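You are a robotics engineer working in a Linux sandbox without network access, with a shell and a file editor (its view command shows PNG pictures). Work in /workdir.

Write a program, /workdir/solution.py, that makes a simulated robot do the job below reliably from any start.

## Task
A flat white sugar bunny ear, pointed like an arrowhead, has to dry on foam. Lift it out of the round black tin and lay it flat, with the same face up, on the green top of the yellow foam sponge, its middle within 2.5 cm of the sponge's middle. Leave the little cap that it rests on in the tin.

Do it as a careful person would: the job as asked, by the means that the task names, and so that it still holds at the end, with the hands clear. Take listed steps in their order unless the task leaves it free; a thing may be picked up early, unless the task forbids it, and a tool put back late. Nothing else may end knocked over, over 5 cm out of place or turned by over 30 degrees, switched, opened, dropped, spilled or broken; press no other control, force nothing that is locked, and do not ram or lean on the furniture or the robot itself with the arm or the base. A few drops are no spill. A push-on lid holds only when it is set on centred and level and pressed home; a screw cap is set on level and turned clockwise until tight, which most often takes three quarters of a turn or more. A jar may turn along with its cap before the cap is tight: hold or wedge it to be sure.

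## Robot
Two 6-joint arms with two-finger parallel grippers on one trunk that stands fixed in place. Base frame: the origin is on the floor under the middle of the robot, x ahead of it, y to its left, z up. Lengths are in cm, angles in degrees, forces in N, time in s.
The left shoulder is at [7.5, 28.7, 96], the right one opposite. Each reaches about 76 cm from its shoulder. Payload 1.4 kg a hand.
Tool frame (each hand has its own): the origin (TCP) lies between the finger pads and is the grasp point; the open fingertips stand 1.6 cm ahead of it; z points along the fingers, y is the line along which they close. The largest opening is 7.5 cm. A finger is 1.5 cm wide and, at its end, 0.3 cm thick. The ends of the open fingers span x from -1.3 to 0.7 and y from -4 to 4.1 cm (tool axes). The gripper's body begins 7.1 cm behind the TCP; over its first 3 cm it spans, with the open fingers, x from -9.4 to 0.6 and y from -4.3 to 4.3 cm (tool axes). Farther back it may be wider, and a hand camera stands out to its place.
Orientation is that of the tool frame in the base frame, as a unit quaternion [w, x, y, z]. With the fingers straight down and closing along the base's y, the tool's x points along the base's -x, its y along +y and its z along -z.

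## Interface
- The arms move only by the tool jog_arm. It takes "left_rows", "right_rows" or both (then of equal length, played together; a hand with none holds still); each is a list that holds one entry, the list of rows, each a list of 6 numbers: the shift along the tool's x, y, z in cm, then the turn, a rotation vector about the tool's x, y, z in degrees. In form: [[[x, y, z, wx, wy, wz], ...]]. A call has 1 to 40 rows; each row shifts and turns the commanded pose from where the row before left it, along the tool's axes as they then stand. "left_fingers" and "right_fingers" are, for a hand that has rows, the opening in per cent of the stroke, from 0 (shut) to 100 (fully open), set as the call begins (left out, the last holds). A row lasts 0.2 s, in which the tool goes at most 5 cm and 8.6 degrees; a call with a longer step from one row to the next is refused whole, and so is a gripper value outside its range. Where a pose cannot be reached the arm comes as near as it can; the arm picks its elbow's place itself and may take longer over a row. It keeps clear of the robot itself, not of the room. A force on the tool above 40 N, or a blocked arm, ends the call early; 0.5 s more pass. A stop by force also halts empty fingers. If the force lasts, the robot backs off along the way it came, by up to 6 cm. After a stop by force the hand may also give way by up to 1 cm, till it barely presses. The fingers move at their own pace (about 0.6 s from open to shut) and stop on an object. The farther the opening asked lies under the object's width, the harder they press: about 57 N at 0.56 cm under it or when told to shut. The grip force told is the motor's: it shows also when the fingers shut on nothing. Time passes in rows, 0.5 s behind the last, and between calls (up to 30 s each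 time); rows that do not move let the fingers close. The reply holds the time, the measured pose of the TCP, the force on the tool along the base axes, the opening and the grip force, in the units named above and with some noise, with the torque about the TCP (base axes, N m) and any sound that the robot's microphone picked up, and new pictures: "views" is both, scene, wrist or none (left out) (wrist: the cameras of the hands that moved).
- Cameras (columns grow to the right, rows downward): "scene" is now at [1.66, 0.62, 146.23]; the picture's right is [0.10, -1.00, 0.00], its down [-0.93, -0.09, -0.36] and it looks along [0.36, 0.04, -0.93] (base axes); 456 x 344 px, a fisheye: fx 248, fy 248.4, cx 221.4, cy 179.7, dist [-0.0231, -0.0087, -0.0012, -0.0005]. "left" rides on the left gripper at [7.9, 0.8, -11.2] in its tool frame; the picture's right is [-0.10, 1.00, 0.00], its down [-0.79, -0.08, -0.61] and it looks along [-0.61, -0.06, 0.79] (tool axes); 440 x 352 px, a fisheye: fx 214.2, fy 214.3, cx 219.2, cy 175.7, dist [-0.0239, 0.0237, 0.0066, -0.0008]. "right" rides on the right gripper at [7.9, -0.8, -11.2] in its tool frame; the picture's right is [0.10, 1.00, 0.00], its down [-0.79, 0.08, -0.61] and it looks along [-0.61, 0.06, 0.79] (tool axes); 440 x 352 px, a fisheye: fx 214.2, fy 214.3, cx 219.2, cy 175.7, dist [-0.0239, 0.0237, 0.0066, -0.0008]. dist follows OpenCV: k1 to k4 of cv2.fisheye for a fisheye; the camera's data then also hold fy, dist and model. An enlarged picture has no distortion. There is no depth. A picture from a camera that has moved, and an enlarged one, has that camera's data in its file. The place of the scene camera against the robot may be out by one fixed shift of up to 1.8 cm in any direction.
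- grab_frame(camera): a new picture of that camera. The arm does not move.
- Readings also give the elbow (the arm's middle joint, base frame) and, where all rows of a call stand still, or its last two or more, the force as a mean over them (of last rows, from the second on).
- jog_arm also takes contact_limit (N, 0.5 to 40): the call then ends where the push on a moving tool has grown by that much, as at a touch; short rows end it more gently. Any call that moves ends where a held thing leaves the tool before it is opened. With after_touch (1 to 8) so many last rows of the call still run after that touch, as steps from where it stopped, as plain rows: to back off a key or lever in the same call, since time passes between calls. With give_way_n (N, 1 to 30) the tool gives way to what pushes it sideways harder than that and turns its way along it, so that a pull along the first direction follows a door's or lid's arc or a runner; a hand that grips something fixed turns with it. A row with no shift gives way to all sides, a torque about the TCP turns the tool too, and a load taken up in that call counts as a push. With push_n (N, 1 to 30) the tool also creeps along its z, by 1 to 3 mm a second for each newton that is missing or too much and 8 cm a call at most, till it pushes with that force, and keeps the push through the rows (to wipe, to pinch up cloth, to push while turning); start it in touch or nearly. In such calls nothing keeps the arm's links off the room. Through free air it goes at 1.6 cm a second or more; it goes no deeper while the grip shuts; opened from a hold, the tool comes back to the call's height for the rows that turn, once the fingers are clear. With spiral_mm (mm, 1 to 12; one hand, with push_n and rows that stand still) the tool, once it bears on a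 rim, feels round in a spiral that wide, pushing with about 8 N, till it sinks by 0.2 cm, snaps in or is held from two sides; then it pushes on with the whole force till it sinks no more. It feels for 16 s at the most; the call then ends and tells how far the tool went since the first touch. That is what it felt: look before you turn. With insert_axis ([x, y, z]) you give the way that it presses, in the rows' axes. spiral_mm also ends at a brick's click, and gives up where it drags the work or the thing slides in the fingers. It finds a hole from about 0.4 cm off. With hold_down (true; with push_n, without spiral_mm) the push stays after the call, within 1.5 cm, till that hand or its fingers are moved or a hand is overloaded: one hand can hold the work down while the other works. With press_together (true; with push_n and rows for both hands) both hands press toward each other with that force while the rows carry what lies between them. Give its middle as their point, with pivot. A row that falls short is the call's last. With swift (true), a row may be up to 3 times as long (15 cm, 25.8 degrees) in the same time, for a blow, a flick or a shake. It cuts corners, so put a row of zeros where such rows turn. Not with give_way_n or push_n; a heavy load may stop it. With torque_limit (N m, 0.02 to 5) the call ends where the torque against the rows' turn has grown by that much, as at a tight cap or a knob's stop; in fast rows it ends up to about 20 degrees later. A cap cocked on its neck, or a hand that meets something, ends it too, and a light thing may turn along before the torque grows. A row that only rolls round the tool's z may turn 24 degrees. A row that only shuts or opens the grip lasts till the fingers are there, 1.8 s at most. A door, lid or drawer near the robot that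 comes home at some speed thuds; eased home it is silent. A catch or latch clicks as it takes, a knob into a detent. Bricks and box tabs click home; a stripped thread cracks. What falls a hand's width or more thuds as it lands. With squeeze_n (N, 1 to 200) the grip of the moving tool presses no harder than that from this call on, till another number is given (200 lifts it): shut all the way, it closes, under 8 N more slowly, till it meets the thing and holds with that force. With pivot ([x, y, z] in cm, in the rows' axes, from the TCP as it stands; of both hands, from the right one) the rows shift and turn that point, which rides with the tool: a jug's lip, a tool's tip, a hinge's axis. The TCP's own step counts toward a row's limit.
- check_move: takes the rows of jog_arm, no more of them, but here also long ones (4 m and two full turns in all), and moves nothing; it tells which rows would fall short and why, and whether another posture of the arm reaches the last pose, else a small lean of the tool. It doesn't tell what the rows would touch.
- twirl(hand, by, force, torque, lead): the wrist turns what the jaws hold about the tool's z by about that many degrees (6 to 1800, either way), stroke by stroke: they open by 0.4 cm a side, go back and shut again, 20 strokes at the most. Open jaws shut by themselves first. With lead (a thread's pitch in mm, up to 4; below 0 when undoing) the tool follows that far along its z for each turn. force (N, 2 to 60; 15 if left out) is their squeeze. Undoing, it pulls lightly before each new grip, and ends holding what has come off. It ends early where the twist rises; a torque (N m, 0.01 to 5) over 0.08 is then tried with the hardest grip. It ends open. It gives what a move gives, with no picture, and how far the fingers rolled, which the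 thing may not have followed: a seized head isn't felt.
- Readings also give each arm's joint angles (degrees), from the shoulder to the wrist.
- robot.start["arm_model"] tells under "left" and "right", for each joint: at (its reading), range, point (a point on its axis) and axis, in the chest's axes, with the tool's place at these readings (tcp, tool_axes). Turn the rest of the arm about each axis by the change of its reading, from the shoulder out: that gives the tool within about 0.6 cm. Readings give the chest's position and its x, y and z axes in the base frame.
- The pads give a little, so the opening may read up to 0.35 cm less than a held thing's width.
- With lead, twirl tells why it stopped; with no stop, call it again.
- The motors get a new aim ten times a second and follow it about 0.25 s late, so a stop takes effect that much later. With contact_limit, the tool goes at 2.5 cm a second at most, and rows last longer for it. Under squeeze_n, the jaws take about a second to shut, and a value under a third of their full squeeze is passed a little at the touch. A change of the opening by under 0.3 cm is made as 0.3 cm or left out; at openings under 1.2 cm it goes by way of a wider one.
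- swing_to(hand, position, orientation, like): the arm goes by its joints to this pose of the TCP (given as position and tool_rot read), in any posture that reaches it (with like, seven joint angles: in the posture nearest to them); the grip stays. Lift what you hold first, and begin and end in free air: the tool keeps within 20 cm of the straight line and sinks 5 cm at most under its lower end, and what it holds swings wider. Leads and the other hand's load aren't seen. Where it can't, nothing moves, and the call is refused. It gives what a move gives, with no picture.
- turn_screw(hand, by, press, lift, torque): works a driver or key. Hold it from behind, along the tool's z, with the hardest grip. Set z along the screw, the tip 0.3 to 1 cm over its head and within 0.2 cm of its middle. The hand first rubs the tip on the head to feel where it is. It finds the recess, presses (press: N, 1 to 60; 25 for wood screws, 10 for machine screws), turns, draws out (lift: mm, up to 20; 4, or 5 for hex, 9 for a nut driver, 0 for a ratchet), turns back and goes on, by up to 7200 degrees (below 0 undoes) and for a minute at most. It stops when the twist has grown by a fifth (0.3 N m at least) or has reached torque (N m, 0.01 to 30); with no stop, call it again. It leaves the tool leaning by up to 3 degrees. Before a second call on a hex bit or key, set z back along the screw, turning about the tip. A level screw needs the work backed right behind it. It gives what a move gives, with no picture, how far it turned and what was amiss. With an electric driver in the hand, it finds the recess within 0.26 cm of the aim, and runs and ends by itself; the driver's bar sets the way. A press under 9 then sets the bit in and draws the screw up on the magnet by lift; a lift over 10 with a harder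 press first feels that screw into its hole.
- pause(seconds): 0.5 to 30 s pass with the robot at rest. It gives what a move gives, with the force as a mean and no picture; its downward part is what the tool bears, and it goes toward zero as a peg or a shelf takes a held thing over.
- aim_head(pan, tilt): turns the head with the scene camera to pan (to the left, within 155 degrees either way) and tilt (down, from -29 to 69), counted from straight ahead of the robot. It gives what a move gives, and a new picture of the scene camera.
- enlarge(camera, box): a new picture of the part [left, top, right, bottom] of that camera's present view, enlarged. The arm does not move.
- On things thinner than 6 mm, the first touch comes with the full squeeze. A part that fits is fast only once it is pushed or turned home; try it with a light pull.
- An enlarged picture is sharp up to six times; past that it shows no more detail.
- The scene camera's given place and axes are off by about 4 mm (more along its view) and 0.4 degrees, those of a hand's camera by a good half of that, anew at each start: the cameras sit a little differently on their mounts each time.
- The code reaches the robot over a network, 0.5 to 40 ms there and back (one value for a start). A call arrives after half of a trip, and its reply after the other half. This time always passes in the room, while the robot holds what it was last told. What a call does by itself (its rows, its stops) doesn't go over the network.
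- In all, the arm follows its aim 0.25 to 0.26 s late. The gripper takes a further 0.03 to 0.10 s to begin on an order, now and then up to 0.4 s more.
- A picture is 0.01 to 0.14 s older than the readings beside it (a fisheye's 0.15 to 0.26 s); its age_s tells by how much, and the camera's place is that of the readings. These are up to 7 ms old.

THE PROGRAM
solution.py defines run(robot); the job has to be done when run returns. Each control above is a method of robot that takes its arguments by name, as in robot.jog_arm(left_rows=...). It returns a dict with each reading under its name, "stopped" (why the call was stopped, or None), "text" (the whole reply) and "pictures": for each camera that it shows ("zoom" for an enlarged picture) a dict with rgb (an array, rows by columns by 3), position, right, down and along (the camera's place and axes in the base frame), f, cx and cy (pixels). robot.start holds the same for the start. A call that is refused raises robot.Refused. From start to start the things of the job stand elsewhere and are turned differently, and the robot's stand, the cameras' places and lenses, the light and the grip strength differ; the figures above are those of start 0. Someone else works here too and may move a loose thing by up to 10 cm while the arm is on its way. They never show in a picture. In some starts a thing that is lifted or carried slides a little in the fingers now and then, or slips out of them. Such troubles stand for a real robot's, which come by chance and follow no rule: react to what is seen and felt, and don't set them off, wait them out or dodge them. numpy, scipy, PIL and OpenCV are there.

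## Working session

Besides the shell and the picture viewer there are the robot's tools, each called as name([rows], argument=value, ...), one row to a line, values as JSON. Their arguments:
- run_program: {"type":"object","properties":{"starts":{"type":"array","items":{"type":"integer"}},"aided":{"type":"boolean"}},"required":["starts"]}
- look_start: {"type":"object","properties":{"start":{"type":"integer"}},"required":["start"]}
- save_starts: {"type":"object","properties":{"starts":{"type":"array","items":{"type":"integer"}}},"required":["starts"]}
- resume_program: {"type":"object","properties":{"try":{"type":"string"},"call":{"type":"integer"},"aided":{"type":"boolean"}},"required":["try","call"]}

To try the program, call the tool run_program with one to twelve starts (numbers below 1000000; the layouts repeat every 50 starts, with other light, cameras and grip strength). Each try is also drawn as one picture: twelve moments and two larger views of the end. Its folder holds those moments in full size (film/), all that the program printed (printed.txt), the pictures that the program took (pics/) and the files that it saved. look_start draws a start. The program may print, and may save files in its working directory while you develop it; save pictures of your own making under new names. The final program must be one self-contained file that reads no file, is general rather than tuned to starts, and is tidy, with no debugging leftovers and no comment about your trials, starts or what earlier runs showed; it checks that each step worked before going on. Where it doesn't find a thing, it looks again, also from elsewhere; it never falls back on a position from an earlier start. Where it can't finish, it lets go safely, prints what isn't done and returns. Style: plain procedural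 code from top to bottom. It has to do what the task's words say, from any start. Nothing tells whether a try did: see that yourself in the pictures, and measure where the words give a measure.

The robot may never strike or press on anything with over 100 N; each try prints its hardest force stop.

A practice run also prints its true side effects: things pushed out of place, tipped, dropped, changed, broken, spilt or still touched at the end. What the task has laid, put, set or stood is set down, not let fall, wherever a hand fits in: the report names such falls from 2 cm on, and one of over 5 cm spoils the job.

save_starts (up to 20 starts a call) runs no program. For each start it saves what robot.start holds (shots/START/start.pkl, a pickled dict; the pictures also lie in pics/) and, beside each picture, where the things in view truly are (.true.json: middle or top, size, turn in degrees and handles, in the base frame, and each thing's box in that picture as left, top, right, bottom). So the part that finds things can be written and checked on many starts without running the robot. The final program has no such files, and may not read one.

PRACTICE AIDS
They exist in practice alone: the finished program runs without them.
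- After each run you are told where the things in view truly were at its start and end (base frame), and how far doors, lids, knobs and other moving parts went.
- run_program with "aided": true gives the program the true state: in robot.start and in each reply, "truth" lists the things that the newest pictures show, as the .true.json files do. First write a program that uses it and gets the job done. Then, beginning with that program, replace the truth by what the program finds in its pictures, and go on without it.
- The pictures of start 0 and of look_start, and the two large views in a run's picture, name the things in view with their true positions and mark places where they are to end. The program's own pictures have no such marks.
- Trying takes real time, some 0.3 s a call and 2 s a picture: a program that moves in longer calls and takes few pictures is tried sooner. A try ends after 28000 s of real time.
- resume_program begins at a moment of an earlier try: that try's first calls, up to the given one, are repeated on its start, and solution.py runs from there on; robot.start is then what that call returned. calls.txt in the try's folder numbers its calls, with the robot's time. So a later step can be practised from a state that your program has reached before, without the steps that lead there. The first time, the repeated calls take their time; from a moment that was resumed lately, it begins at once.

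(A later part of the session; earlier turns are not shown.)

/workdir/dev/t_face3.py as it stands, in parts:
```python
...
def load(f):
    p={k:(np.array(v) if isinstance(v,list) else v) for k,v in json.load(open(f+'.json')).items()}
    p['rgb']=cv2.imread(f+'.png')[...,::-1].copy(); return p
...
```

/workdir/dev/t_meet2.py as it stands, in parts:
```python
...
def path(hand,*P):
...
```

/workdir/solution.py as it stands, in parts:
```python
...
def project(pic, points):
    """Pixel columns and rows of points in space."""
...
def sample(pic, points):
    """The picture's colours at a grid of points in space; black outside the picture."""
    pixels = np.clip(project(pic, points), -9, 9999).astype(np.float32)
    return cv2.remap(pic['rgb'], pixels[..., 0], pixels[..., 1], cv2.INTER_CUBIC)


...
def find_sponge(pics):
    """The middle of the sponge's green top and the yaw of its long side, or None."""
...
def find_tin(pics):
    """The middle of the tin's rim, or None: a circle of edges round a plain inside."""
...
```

run_program(starts=[2330,2331,2332,2333,2334,2335,2336,2337,2338,2339])

```text
start 2330: the program ran to its end; ended at 93 s after 62 calls; force stops 0; side effects: none; picture: runs/088_start2330/film.png
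truly, at the start (base frame, cm): sugar bunny ear middle [51.0, -18.6, 77.7], turned 0.0 degrees; sponge middle [57.6, -1.2, 77.6]; cake tin middle [51.0, -18.6, 79.7], turned -90.0 degrees; lid middle [51.0, -18.6, 76.9], turned -90.0 degrees; ramekin middle [67.5, -16.1, 78.3], turned -90.0 degrees
truly, at the end (base frame, cm): sugar bunny ear middle [57.6, -1.4, 79.4], turned -70.0 degrees; sponge middle [57.4, -1.4, 77.6]; cake tin middle [51.0, -18.6, 79.7], turned -90.0 degrees; lid middle [50.4, -18.6, 76.9], turned -91.0 degrees
truly, parts that move: golden syrup bottle flip lid turns from 0 (shut) to 150 (open) degrees: -0 at the start, -0 to -0 on the way, -0 at the end
Done: the ear lies pink face up on the sponge, 0.5 cm from its middle.

start 2331: the program ran to its end; ended at 68 s after 50 calls; force stops 0; side effects: none; picture: runs/088_start2331/film.png
truly, at the start (base frame, cm): sugar bunny ear middle [51.0, -16.4, 77.7], turned 0.0 degrees; sponge middle [59.8, 14.2, 77.6]; cake tin middle [51.0, -16.4, 79.7], turned -90.0 degrees; lid middle [51.0, -16.4, 76.9], turned -90.0 degrees
truly, at the end (base frame, cm): sugar bunny ear middle [59.7, 14.2, 79.4], turned -47.0 degrees; sponge middle [59.7, 14.1, 77.6]
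truly, parts that move: golden syrup bottle flip lid turns from 0 (shut) to 150 (open) degrees: -0 at the start, -0 to -0 on the way, -0 at the end
Done: the ear lies pink face up on the sponge, 0.4 cm from its middle.

start 2332: the program ran to its end; ended at 69 s after 52 calls; force stops 0; side effects: none; picture: runs/088_start2332/film.png
truly, at the start (base frame, cm): sugar bunny ear middle [51.0, -15.8, 77.7], turned 0.0 degrees; sponge middle [58.2, 17.9, 77.6]; cake tin middle [51.0, -15.8, 79.7], turned -90.0 degrees; lid middle [51.0, -15.8, 76.9], turned -90.0 degrees
truly, at the end (base frame, cm): sugar bunny ear middle [58.0, 18.1, 79.4], turned -45.0 degrees; sponge middle [57.9, 17.9, 77.6]; cake tin middle [51.0, -15.8, 79.7], turned -90.0 degrees; lid middle [50.4, -15.8, 76.9], turned -92.0 degrees
truly, parts that move: golden syrup bottle flip lid turns from 0 (shut) to 150 (open) degrees: -0 at the start, -0 to -0 on the way, -0 at the end
Done: the ear lies pink face up on the sponge, 0.4 cm from its middle.

start 2333: the program ran to its end; ended at 74 s after 54 calls; force stops 0; side effects: none; picture: runs/088_start2333/film.png
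truly, at the start (base frame, cm): sugar bunny ear middle [51.0, -3.7, 77.7], turned 0.0 degrees; sponge middle [59.3, 28.2, 77.6]; cake tin middle [51.0, -3.7, 79.7], turned -90.0 degrees
truly, at the end (base frame, cm): sugar bunny ear middle [59.1, 28.0, 79.4], turned 90.0 degrees; sponge middle [59.3, 28.2, 77.6]
truly, parts that move: golden syrup bottle flip lid turns from 0 (shut) to 150 (open) degrees: -0 at the start, -0 to -0 on the way, -0 at the end
Done: the ear lies pink face up on the sponge, 0.3 cm from its middle.

start 2334: the program ran to its end; ended at 71 s after 51 calls; force stops 0; side effects: none; picture: runs/088_start2334/film.png
truly, at the start (base frame, cm): sugar bunny ear middle [48.2, -17.0, 77.7], turned 0.0 degrees; sponge middle [55.2, 6.7, 77.6]; cake tin middle [48.2, -17.0, 79.7], turned -90.0 degrees; lid middle [48.2, -17.0, 76.9], turned -90.0 degrees
truly, at the end (base frame, cm): sugar bunny ear middle [55.1, 6.9, 79.4], turned -55.0 degrees; sponge middle [55.2, 6.7, 77.6]; cake tin middle [48.2, -17.0, 79.7], turned -90.0 degrees; lid middle [47.7, -17.0, 76.9], turned -91.0 degrees
truly, parts that move: golden syrup bottle flip lid turns from 0 (shut) to 150 (open) degrees: -0 at the start, -0 to -0 on the way, -0 at the end
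Done: the ear lies pink face up on the sponge, 0.3 cm from its middle.

start 2335: the program ran to its end; ended at 69 s after 53 calls; force stops 0; side effects: none; picture: runs/088_start2335/film.png
truly, at the start (base frame, cm): sugar bunny ear middle [42.9, -12.0, 77.7], turned 0.0 degrees; sponge middle [38.0, 22.0, 77.6]; cake tin middle [42.9, -12.0, 79.7], turned -90.0 degrees; lid middle [42.9, -12.0, 76.9], turned -90.0 degrees; tub lid middle [63.4, 11.5, 76.4], turned -90.0 degrees
truly, at the end (base frame, cm): sugar bunny ear middle [37.9, 21.9, 79.4], turned -33.0 degrees; sponge middle [37.9, 21.8, 77.6]; cake tin middle [42.9, -12.0, 79.7], turned -90.0 degrees; lid middle [42.4, -12.1, 76.9], turned -92.0 degrees
truly, parts that move: golden syrup bottle flip lid turns from 0 (shut) to 150 (open) degrees: -0 at the start, -0 to -0 on the way, -0 at the end
Done: the ear lies pink face up on the sponge, 0.2 cm from its middle.

start 2336: the program ran to its end; ended at 88 s after 63 calls; force stops 0; side effects: none; picture: runs/088_start2336/film.png
truly, at the start (base frame, cm): sugar bunny ear middle [51.0, -7.1, 77.7], turned 0.0 degrees; sponge middle [44.5, 24.9, 77.6]; cake tin middle [51.0, -7.1, 79.7], turned -90.0 degrees
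truly, at the end (base frame, cm): sugar bunny ear middle [44.4, 24.7, 79.4], turned 83.0 degrees; sponge middle [44.5, 24.9, 77.6]
truly, parts that move: golden syrup bottle flip lid turns from 0 (shut) to 150 (open) degrees: -0 at the start, -0 to -0 on the way, -0 at the end
Done: the ear lies pink face up on the sponge, 0.1 cm from its middle.

start 2337: the program ran to its end; ended at 69 s after 51 calls; force stops 0; side effects: none; picture: runs/088_start2337/film.png
truly, at the start (base frame, cm): sugar bunny ear middle [52.5, -12.0, 77.7], turned 0.0 degrees; sponge middle [46.2, 15.1, 77.6]; cake tin middle [52.5, -12.0, 79.7], turned -90.0 degrees; lid middle [52.5, -12.0, 76.9], turned -90.0 degrees
truly, at the end (base frame, cm): sugar bunny ear middle [46.0, 15.1, 79.4], turned -42.0 degrees; sponge middle [46.0, 15.0, 77.6]
truly, parts that move: golden syrup bottle flip lid turns from 0 (shut) to 150 (open) degrees: -0 at the start, -0 to -0 on the way, -0 at the end
Done: the ear lies pink face up on the sponge, 0.2 cm from its middle.

start 2338: the program ran to its end; ended at 71 s after 51 calls; force stops 0; side effects: none; picture: runs/088_start2338/film.png
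truly, at the start (base frame, cm): sugar bunny ear middle [46.0, -9.4, 77.7], turned 0.0 degrees; sponge middle [47.6, 12.1, 77.6]; cake tin middle [46.0, -9.4, 79.7], turned -90.0 degrees; lid middle [46.0, -9.4, 76.9], turned -90.0 degrees; ramekin middle [62.5, -6.9, 78.3], turned -90.0 degrees; tub lid middle [66.5, 14.1, 76.4], turned -90.0 degrees; golden syrup bottle flip lid middle [73.0, -12.4, 93.1], turned to -0.0 degrees (shut 0.0, open 150.0)
truly, at the end (base frame, cm): sugar bunny ear middle [47.5, 12.1, 79.4], turned -58.0 degrees; sponge middle [47.5, 11.9, 77.6]; candy eye middle [64.8, 49.2, 76.5], turned -90.0 degrees
truly, parts that move: golden syrup bottle flip lid turns from 0 (shut) to 150 (open) degrees: -0 at the start, -0 to -0 on the way, -0 at the end
Done: the ear lies pink face up on the sponge, 0.2 cm from its middle.

start 2339: the program ran to its end; ended at 69 s after 51 calls; force stops 0; side effects: none; picture: runs/088_start2339/film.png
truly, at the start (base frame, cm): sugar bunny ear middle [51.0, -21.3, 77.7], turned 0.0 degrees; sponge middle [58.9, 10.7, 77.6]; cake tin middle [51.0, -21.3, 79.7], turned -90.0 degrees; lid middle [51.0, -21.3, 76.9], turned -90.0 degrees
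truly, at the end (base frame, cm): sugar bunny ear middle [58.7, 10.7, 79.4], turned -50.0 degrees; sponge middle [58.8, 10.6, 77.6]; cake tin middle [51.0, -21.3, 79.7], turned -90.0 degrees; lid middle [50.5, -21.3, 76.9], turned -90.0 degrees
truly, parts that move: golden syrup bottle flip lid turns from 0 (shut) to 150 (open) degrees: -0 at the start, -0 to -0 on the way, -0 at the end
Done: the ear lies pink face up on the sponge, 0.2 cm from its middle.
```

run_program(starts=[2340,2341,2342,2343,2344,2345,2346,2347,2348,2349])

```text
start 2340: the program ran to its end; ended at 70 s after 52 calls; force stops 0; side effects: none; picture: runs/089_start2340/film.png
truly, at the start (base frame, cm): sugar bunny ear middle [51.0, -8.1, 77.7], turned 0.0 degrees; sponge middle [54.9, 20.4, 77.6]; cake tin middle [51.0, -8.1, 79.7], turned -90.0 degrees; ramekin middle [67.5, -5.6, 78.3], turned -90.0 degrees
truly, at the end (base frame, cm): sugar bunny ear middle [54.8, 20.2, 79.4], turned 79.0 degrees; sponge middle [54.9, 20.4, 77.6]
truly, parts that move: golden syrup bottle flip lid turns from 0 (shut) to 150 (open) degrees: -0 at the start, -0 to -0 on the way, -0 at the end
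Done: the ear lies pink face up on the sponge, 0.1 cm from its middle.

start 2341: the program ran to its end; ended at 66 s after 49 calls; force stops 0; side effects: none; picture: runs/089_start2341/film.png
truly, at the start (base frame, cm): sponge middle [67.5, 10.5, 77.6]
truly, at the end (base frame, cm): sugar bunny ear middle [66.7, 10.2, 79.4], turned -49.0 degrees; sponge middle [67.4, 10.4, 77.6]
truly, parts that move: golden syrup bottle flip lid turns from 0 (shut) to 150 (open) degrees: -0 at the start, -0 to -0 on the way, -0 at the end
Done: the ear lies pink face up on the sponge, 0.4 cm from its middle.

start 2342: the program ran to its end; ended at 68 s after 51 calls; force stops 0; side effects: none; picture: runs/089_start2342/film.png
truly, at the start (base frame, cm): sugar bunny ear middle [56.0, -14.8, 77.7], turned 0.0 degrees; sponge middle [45.6, 13.2, 77.6]; cake tin middle [56.0, -14.8, 79.7], turned -90.0 degrees
truly, at the end (base frame, cm): sugar bunny ear middle [45.5, 13.0, 79.4], turned -44.0 degrees; sponge middle [45.6, 13.2, 77.6]
truly, parts that move: golden syrup bottle flip lid turns from 0 (shut) to 150 (open) degrees: -0 at the start, -0 to -0 on the way, -0 at the end
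Done: the ear lies pink face up on the sponge, 0.2 cm from its middle.

start 2343: the program ran to its end; ended at 65 s after 49 calls; force stops 0; side effects: none; picture: runs/089_start2343/film.png
truly, at the start (base frame, cm): sugar bunny ear middle [51.6, -12.0, 77.7], turned 0.0 degrees; sponge middle [50.0, 9.0, 77.6]; cake tin middle [51.6, -12.0, 79.7], turned -90.0 degrees; ramekin middle [68.1, -9.5, 78.3], turned -90.0 degrees
truly, at the end (base frame, cm): sugar bunny ear middle [49.9, 8.9, 79.4], turned -57.0 degrees; sponge middle [50.0, 9.0, 77.6]
truly, parts that move: golden syrup bottle flip lid turns from 0 (shut) to 150 (open) degrees: -0 at the start, -0 to -0 on the way, -0 at the end
Done: the ear lies pink face up on the sponge, 0.1 cm from its middle.

start 2344: the program ran to its end; ended at 157 s after 121 calls; force stops 0; side effects: none; picture: runs/089_start2344/film.png
truly, at the start (base frame, cm): sugar bunny ear middle [55.3, -17.0, 77.7], turned 0.0 degrees; sponge middle [61.6, 20.1, 77.6]; cake tin middle [55.3, -17.0, 79.7], turned -90.0 degrees
truly, at the end (base frame, cm): sugar bunny ear middle [61.3, 20.1, 79.4], turned -5.0 degrees; sponge middle [61.6, 20.1, 77.6]
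truly, parts that move: golden syrup bottle flip lid turns from 0 (shut) to 150 (open) degrees: -0 at the start, -0 to -0 on the way, -0 at the end
Done: the ear lies pink face up on the sponge, 0.1 cm from its middle.

start 2345: the program ran to its end; ended at 69 s after 53 calls; force stops 0; side effects: none; picture: runs/089_start2345/film.png
truly, at the start (base frame, cm): sponge middle [53.7, 15.2, 77.6]
truly, at the end (base frame, cm): sugar bunny ear middle [53.7, 15.4, 79.4], turned -46.0 degrees; sponge middle [53.7, 15.2, 77.6]
truly, parts that move: golden syrup bottle flip lid turns from 0 (shut) to 150 (open) degrees: -0 at the start, -0 to -0 on the way, -0 at the end
Done: the ear lies pink face up on the sponge, 0.5 cm from its middle.

start 2346: the program ran to its end; ended at 70 s after 51 calls; force stops 0; side effects: none; picture: runs/089_start2346/film.png
truly, at the start (base frame, cm): sugar bunny ear middle [48.0, -17.0, 77.7], turned 0.0 degrees; sponge middle [40.7, 14.5, 77.6]; cake tin middle [48.0, -17.0, 79.7], turned -90.0 degrees; lid middle [48.0, -17.0, 76.9], turned -90.0 degrees
truly, at the end (base frame, cm): sugar bunny ear middle [40.8, 14.5, 79.4], turned -38.0 degrees; sponge middle [40.7, 14.2, 77.6]; cake tin middle [48.0, -17.0, 79.7], turned -90.0 degrees; lid middle [47.7, -17.0, 76.9], turned -91.0 degrees
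truly, parts that move: golden syrup bottle flip lid turns from 0 (shut) to 150 (open) degrees: -0 at the start, -0 to -0 on the way, -0 at the end
Done: the ear lies pink face up on the sponge, 0.3 cm from its middle.

start 2347: the program ran to its end; ended at 169 s after 114 calls; force stops 0; side effects: none; picture: runs/089_start2347/film.png
truly, at the start (base frame, cm): sugar bunny ear middle [56.0, -19.7, 77.7], turned 0.0 degrees; sponge middle [56.3, -2.3, 77.6]; cake tin middle [56.0, -19.7, 79.7], turned -90.0 degrees
truly, at the end (base frame, cm): sugar bunny ear middle [56.1, -2.3, 79.4], turned -113.0 degrees; sponge middle [56.3, -2.3, 77.6]; cake tin middle [56.0, -19.7, 79.7], turned -90.0 degrees; lid middle [55.7, -19.7, 76.9], turned -90.0 degrees
truly, parts that move: golden syrup bottle flip lid turns from 0 (shut) to 150 (open) degrees: -0 at the start, -0 to -0 on the way, -0 at the end; turntable platter turns from 0 (shut) to 360 (open) degrees: 0 at the start, 0 to 0 on the way, 0 at the end
The right hand stopped early: stopped in row 27 (right hand): the held thing left the tool; the commanded pose is now the measured one
Done: the ear lies pink face up on the sponge, 0.1 cm from its middle.

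start 2348: the program ran to its end; ended at 227 s after 165 calls; force stops 0; side effects: none; picture: runs/089_start2348/film.png
truly, at the start (base frame, cm): sugar bunny ear middle [53.4, -7.0, 77.7], turned 0.0 degrees; sponge middle [56.5, 25.4, 77.6]; cake tin middle [53.4, -7.0, 79.7], turned -90.0 degrees
truly, at the end (base frame, cm): sugar bunny ear middle [56.1, 25.3, 79.4], turned -5.0 degrees; sponge middle [56.5, 25.4, 77.6]
truly, parts that move: golden syrup bottle flip lid turns from 0 (shut) to 150 (open) degrees: -0 at the start, -0 to -0 on the way, -0 at the end
The left hand stopped early: stopped in row 13 (left hand): the held thing left the tool; the commanded pose is now the measured one
Done: the ear lies pink face up on the sponge, 0.2 cm from its middle.

start 2349: the program ran to its end; ended at 66 s after 50 calls; force stops 0; side effects: none; picture: runs/089_start2349/film.png
truly, at the start (base frame, cm): sponge middle [53.2, 17.9, 77.6]; cake tin middle [55.8, -12.0, 79.7], turned -90.0 degrees
truly, at the end (base frame, cm): sugar bunny ear middle [53.3, 18.0, 79.4], turned -42.0 degrees; sponge middle [53.2, 17.9, 77.6]
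truly, parts that move: golden syrup bottle flip lid turns from 0 (shut) to 150 (open) degrees: -0 at the start, -0 to -0 on the way, -0 at the end
Done: the ear lies pink face up on the sponge, 0.3 cm from its middle.
```

```bash
cd /workdir; cat > dev/endmont.py <<'E'
import glob, json, sys, cv2, numpy as np
sys.path.insert(0,'.')
import solution as S
tiles=[]
for d in sorted(glob.glob('runs/08[5-9]_start23*')):
    zs=sorted(glob.glob(d+'/pics/*_scene.png'))
    n=int(zs[-1].split('/')[-1][:3])
    pics=[]
    for k in (1,2,3):
        f=d+'/pics/%03d_zoom'%(n+k)
        p=json.load(open(f+'.json')); p={a:(np.array(b) if isinstance(b,list) else b) for a,b in p.items()}
        p['rgb']=cv2.imread(f+'.png')[...,::-1].copy(); pics.append(p)
    sp,tin=S.find_sponge(pics),S.find_tin(pics)
    def crop(c,z,half):
        x,y=np.meshgrid(np.linspace(half,-half,150),np.linspace(half,-half,150),indexing='ij')
        pts=np.stack([x+c[0],y+c[1],0*x+z],-1)
        best=max(pics,key=lambda p:np.minimum(S.project(p,np.array([c[0],c[1],z])),np.array(p['rgb'].shape[1::-1])-S.project(p,np.array([c[0],c[1],z]))).min())
        return S.sample(best,pts)[...,::-1].copy()
    t=np.hstack([crop(sp,S.SPONGE_TOP_Z,4.5),cv2.resize(crop(tin,S.CAP_TOP_Z,12),(75,150))])
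    cv2.putText(t,d[-4:],(2,14),0,0.5,(0,255,255),1)
    tiles.append(t)
while len(tiles)%7: tiles.append(0*tiles[0])
cv2.imwrite('dev/end50.png',np.vstack([np.hstack(tiles[i:i+7]) for i in range(0,len(tiles),7)]))
E
python dev/endmont.py; cmp solution.py runs/089_start2349/solution.py && echo "same file as the one tried"
```

```text
same file as the one tried
```

View /workdir/dev/end50.png

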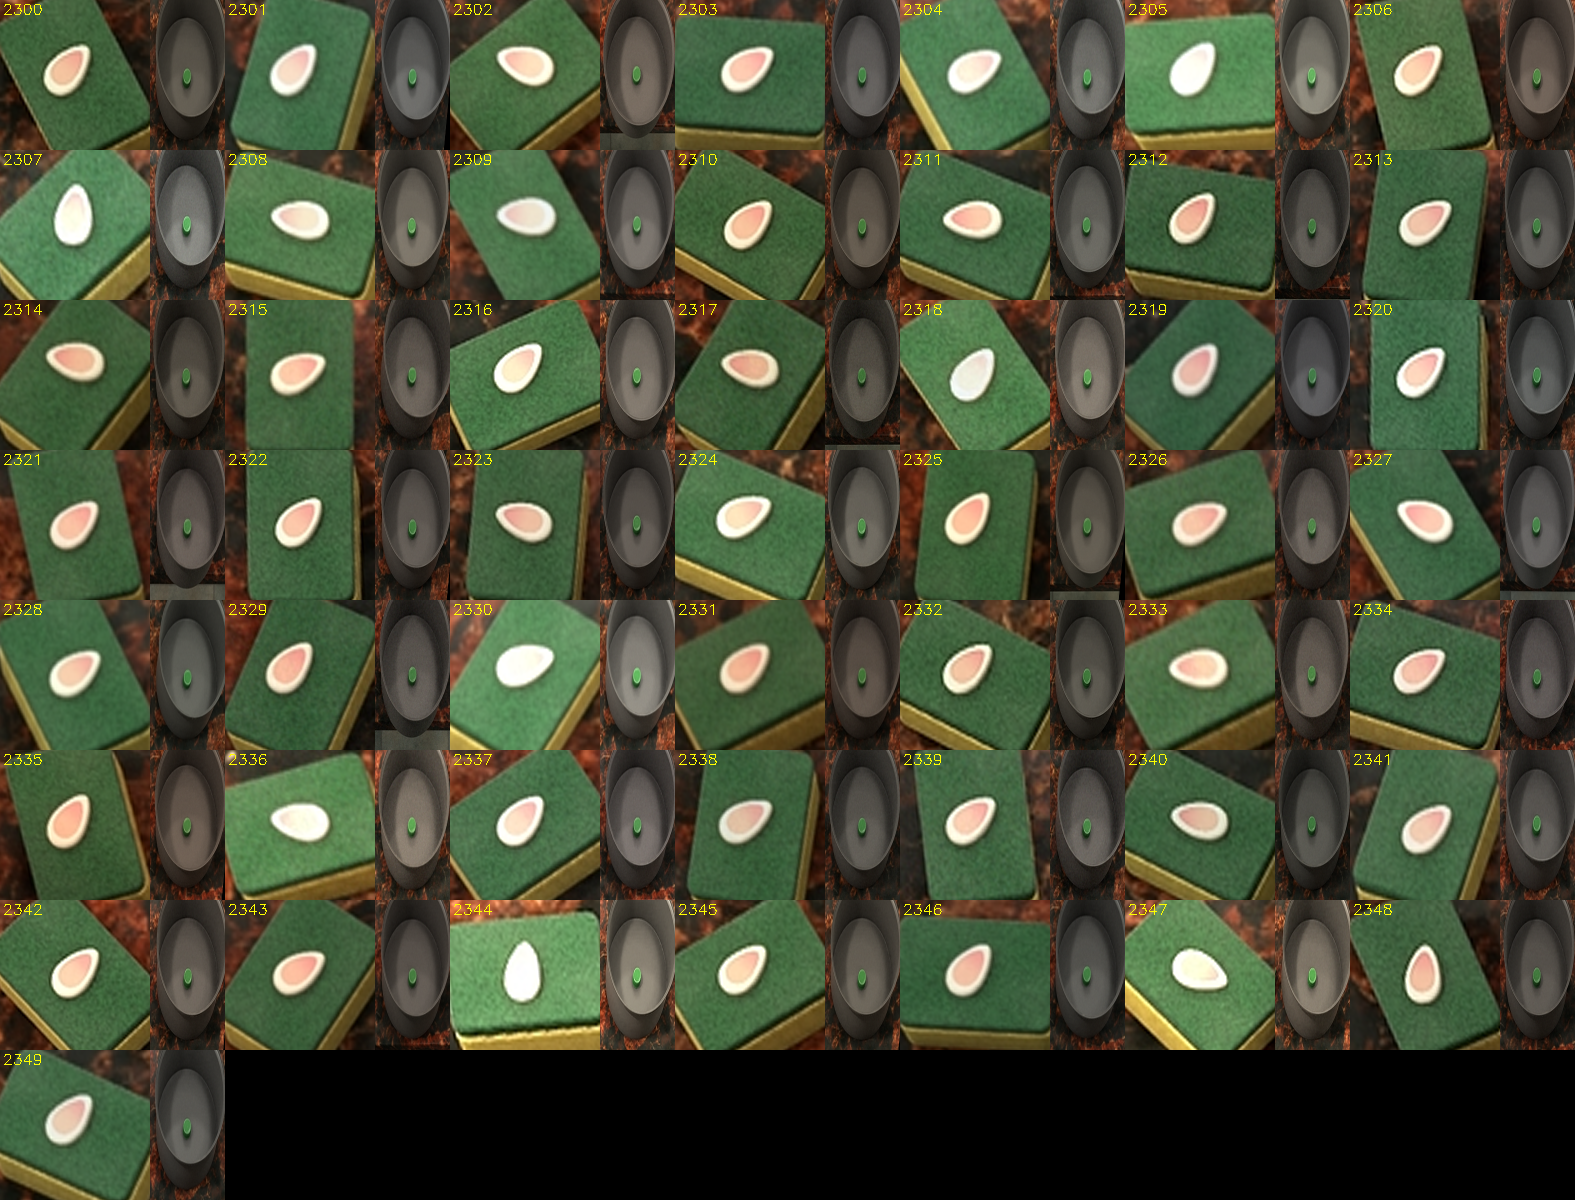

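View /workdir/runs/089_start2348/film.png

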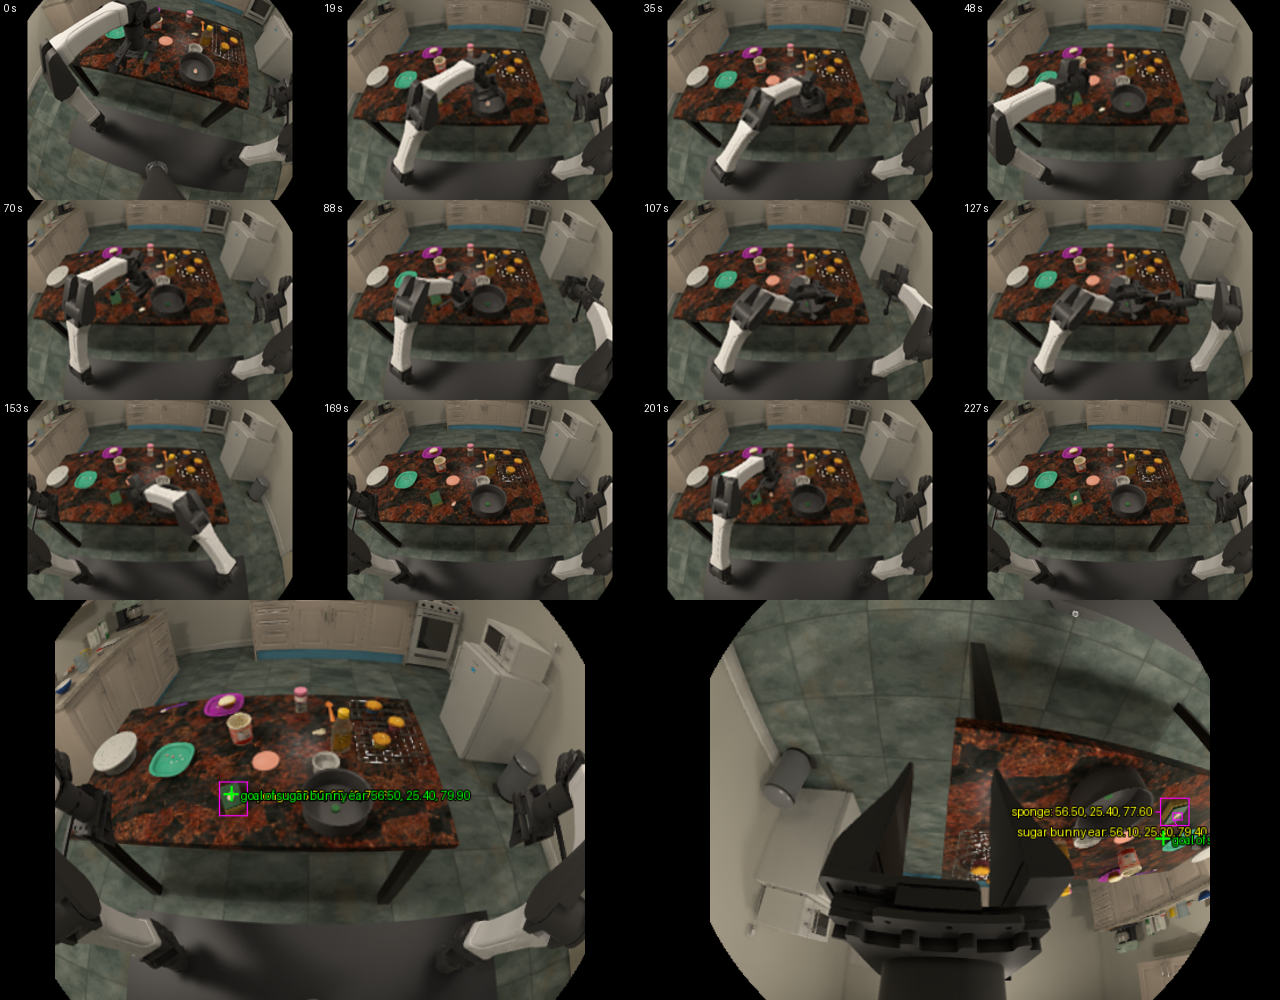

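```bash
cd /workdir; python - <<'E'
import glob, cv2, numpy as np
rows=[]
for s in (2305,2307,2318,2330,2336,2344,2347):
    d=glob.glob('runs/08[5-9]_start%d'%s)[0]
    fs=sorted(glob.glob(d+'/pics/*.png'))[-9:]
    ims=[cv2.resize(cv2.imread(f),(170,150)) for f in fs]
    for im,f in zip(ims,fs): cv2.putText(im,'%d %s'%(s,f.split('/')[-1][:-4]),(2,12),0,0.4,(0,255,255),1)
    rows.append(np.hstack(ims))
cv2.imwrite('dev/glare7.png',np.vstack(rows))
E
```

```text
(no output)
```

View /workdir/dev/glare7.png

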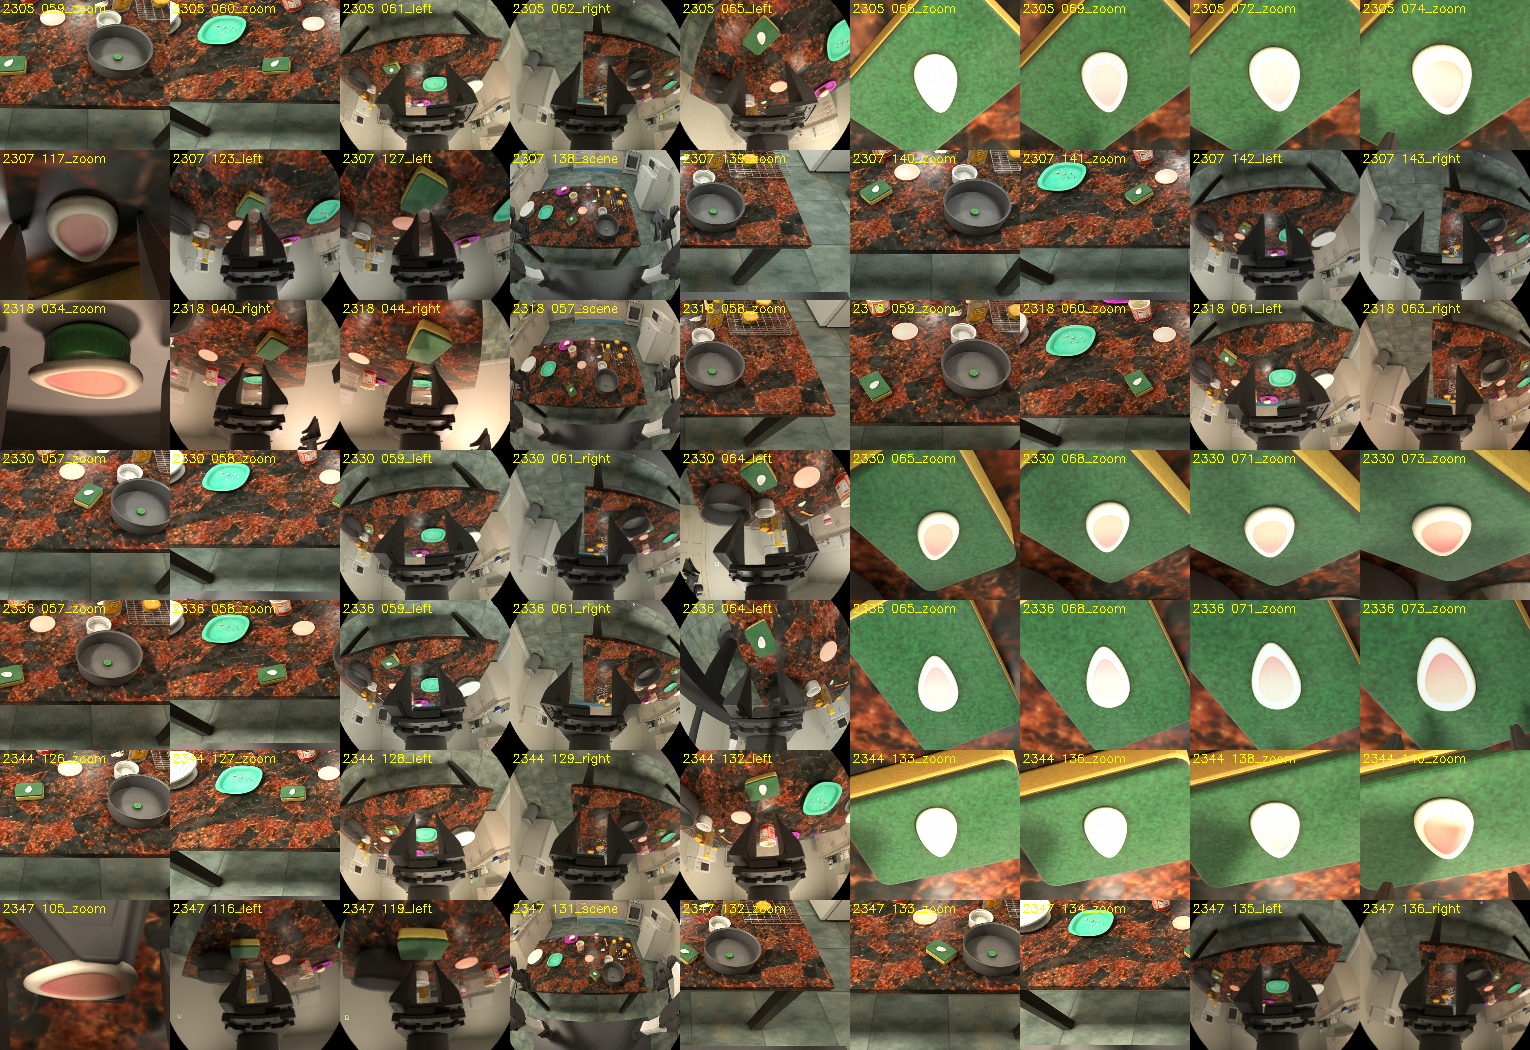

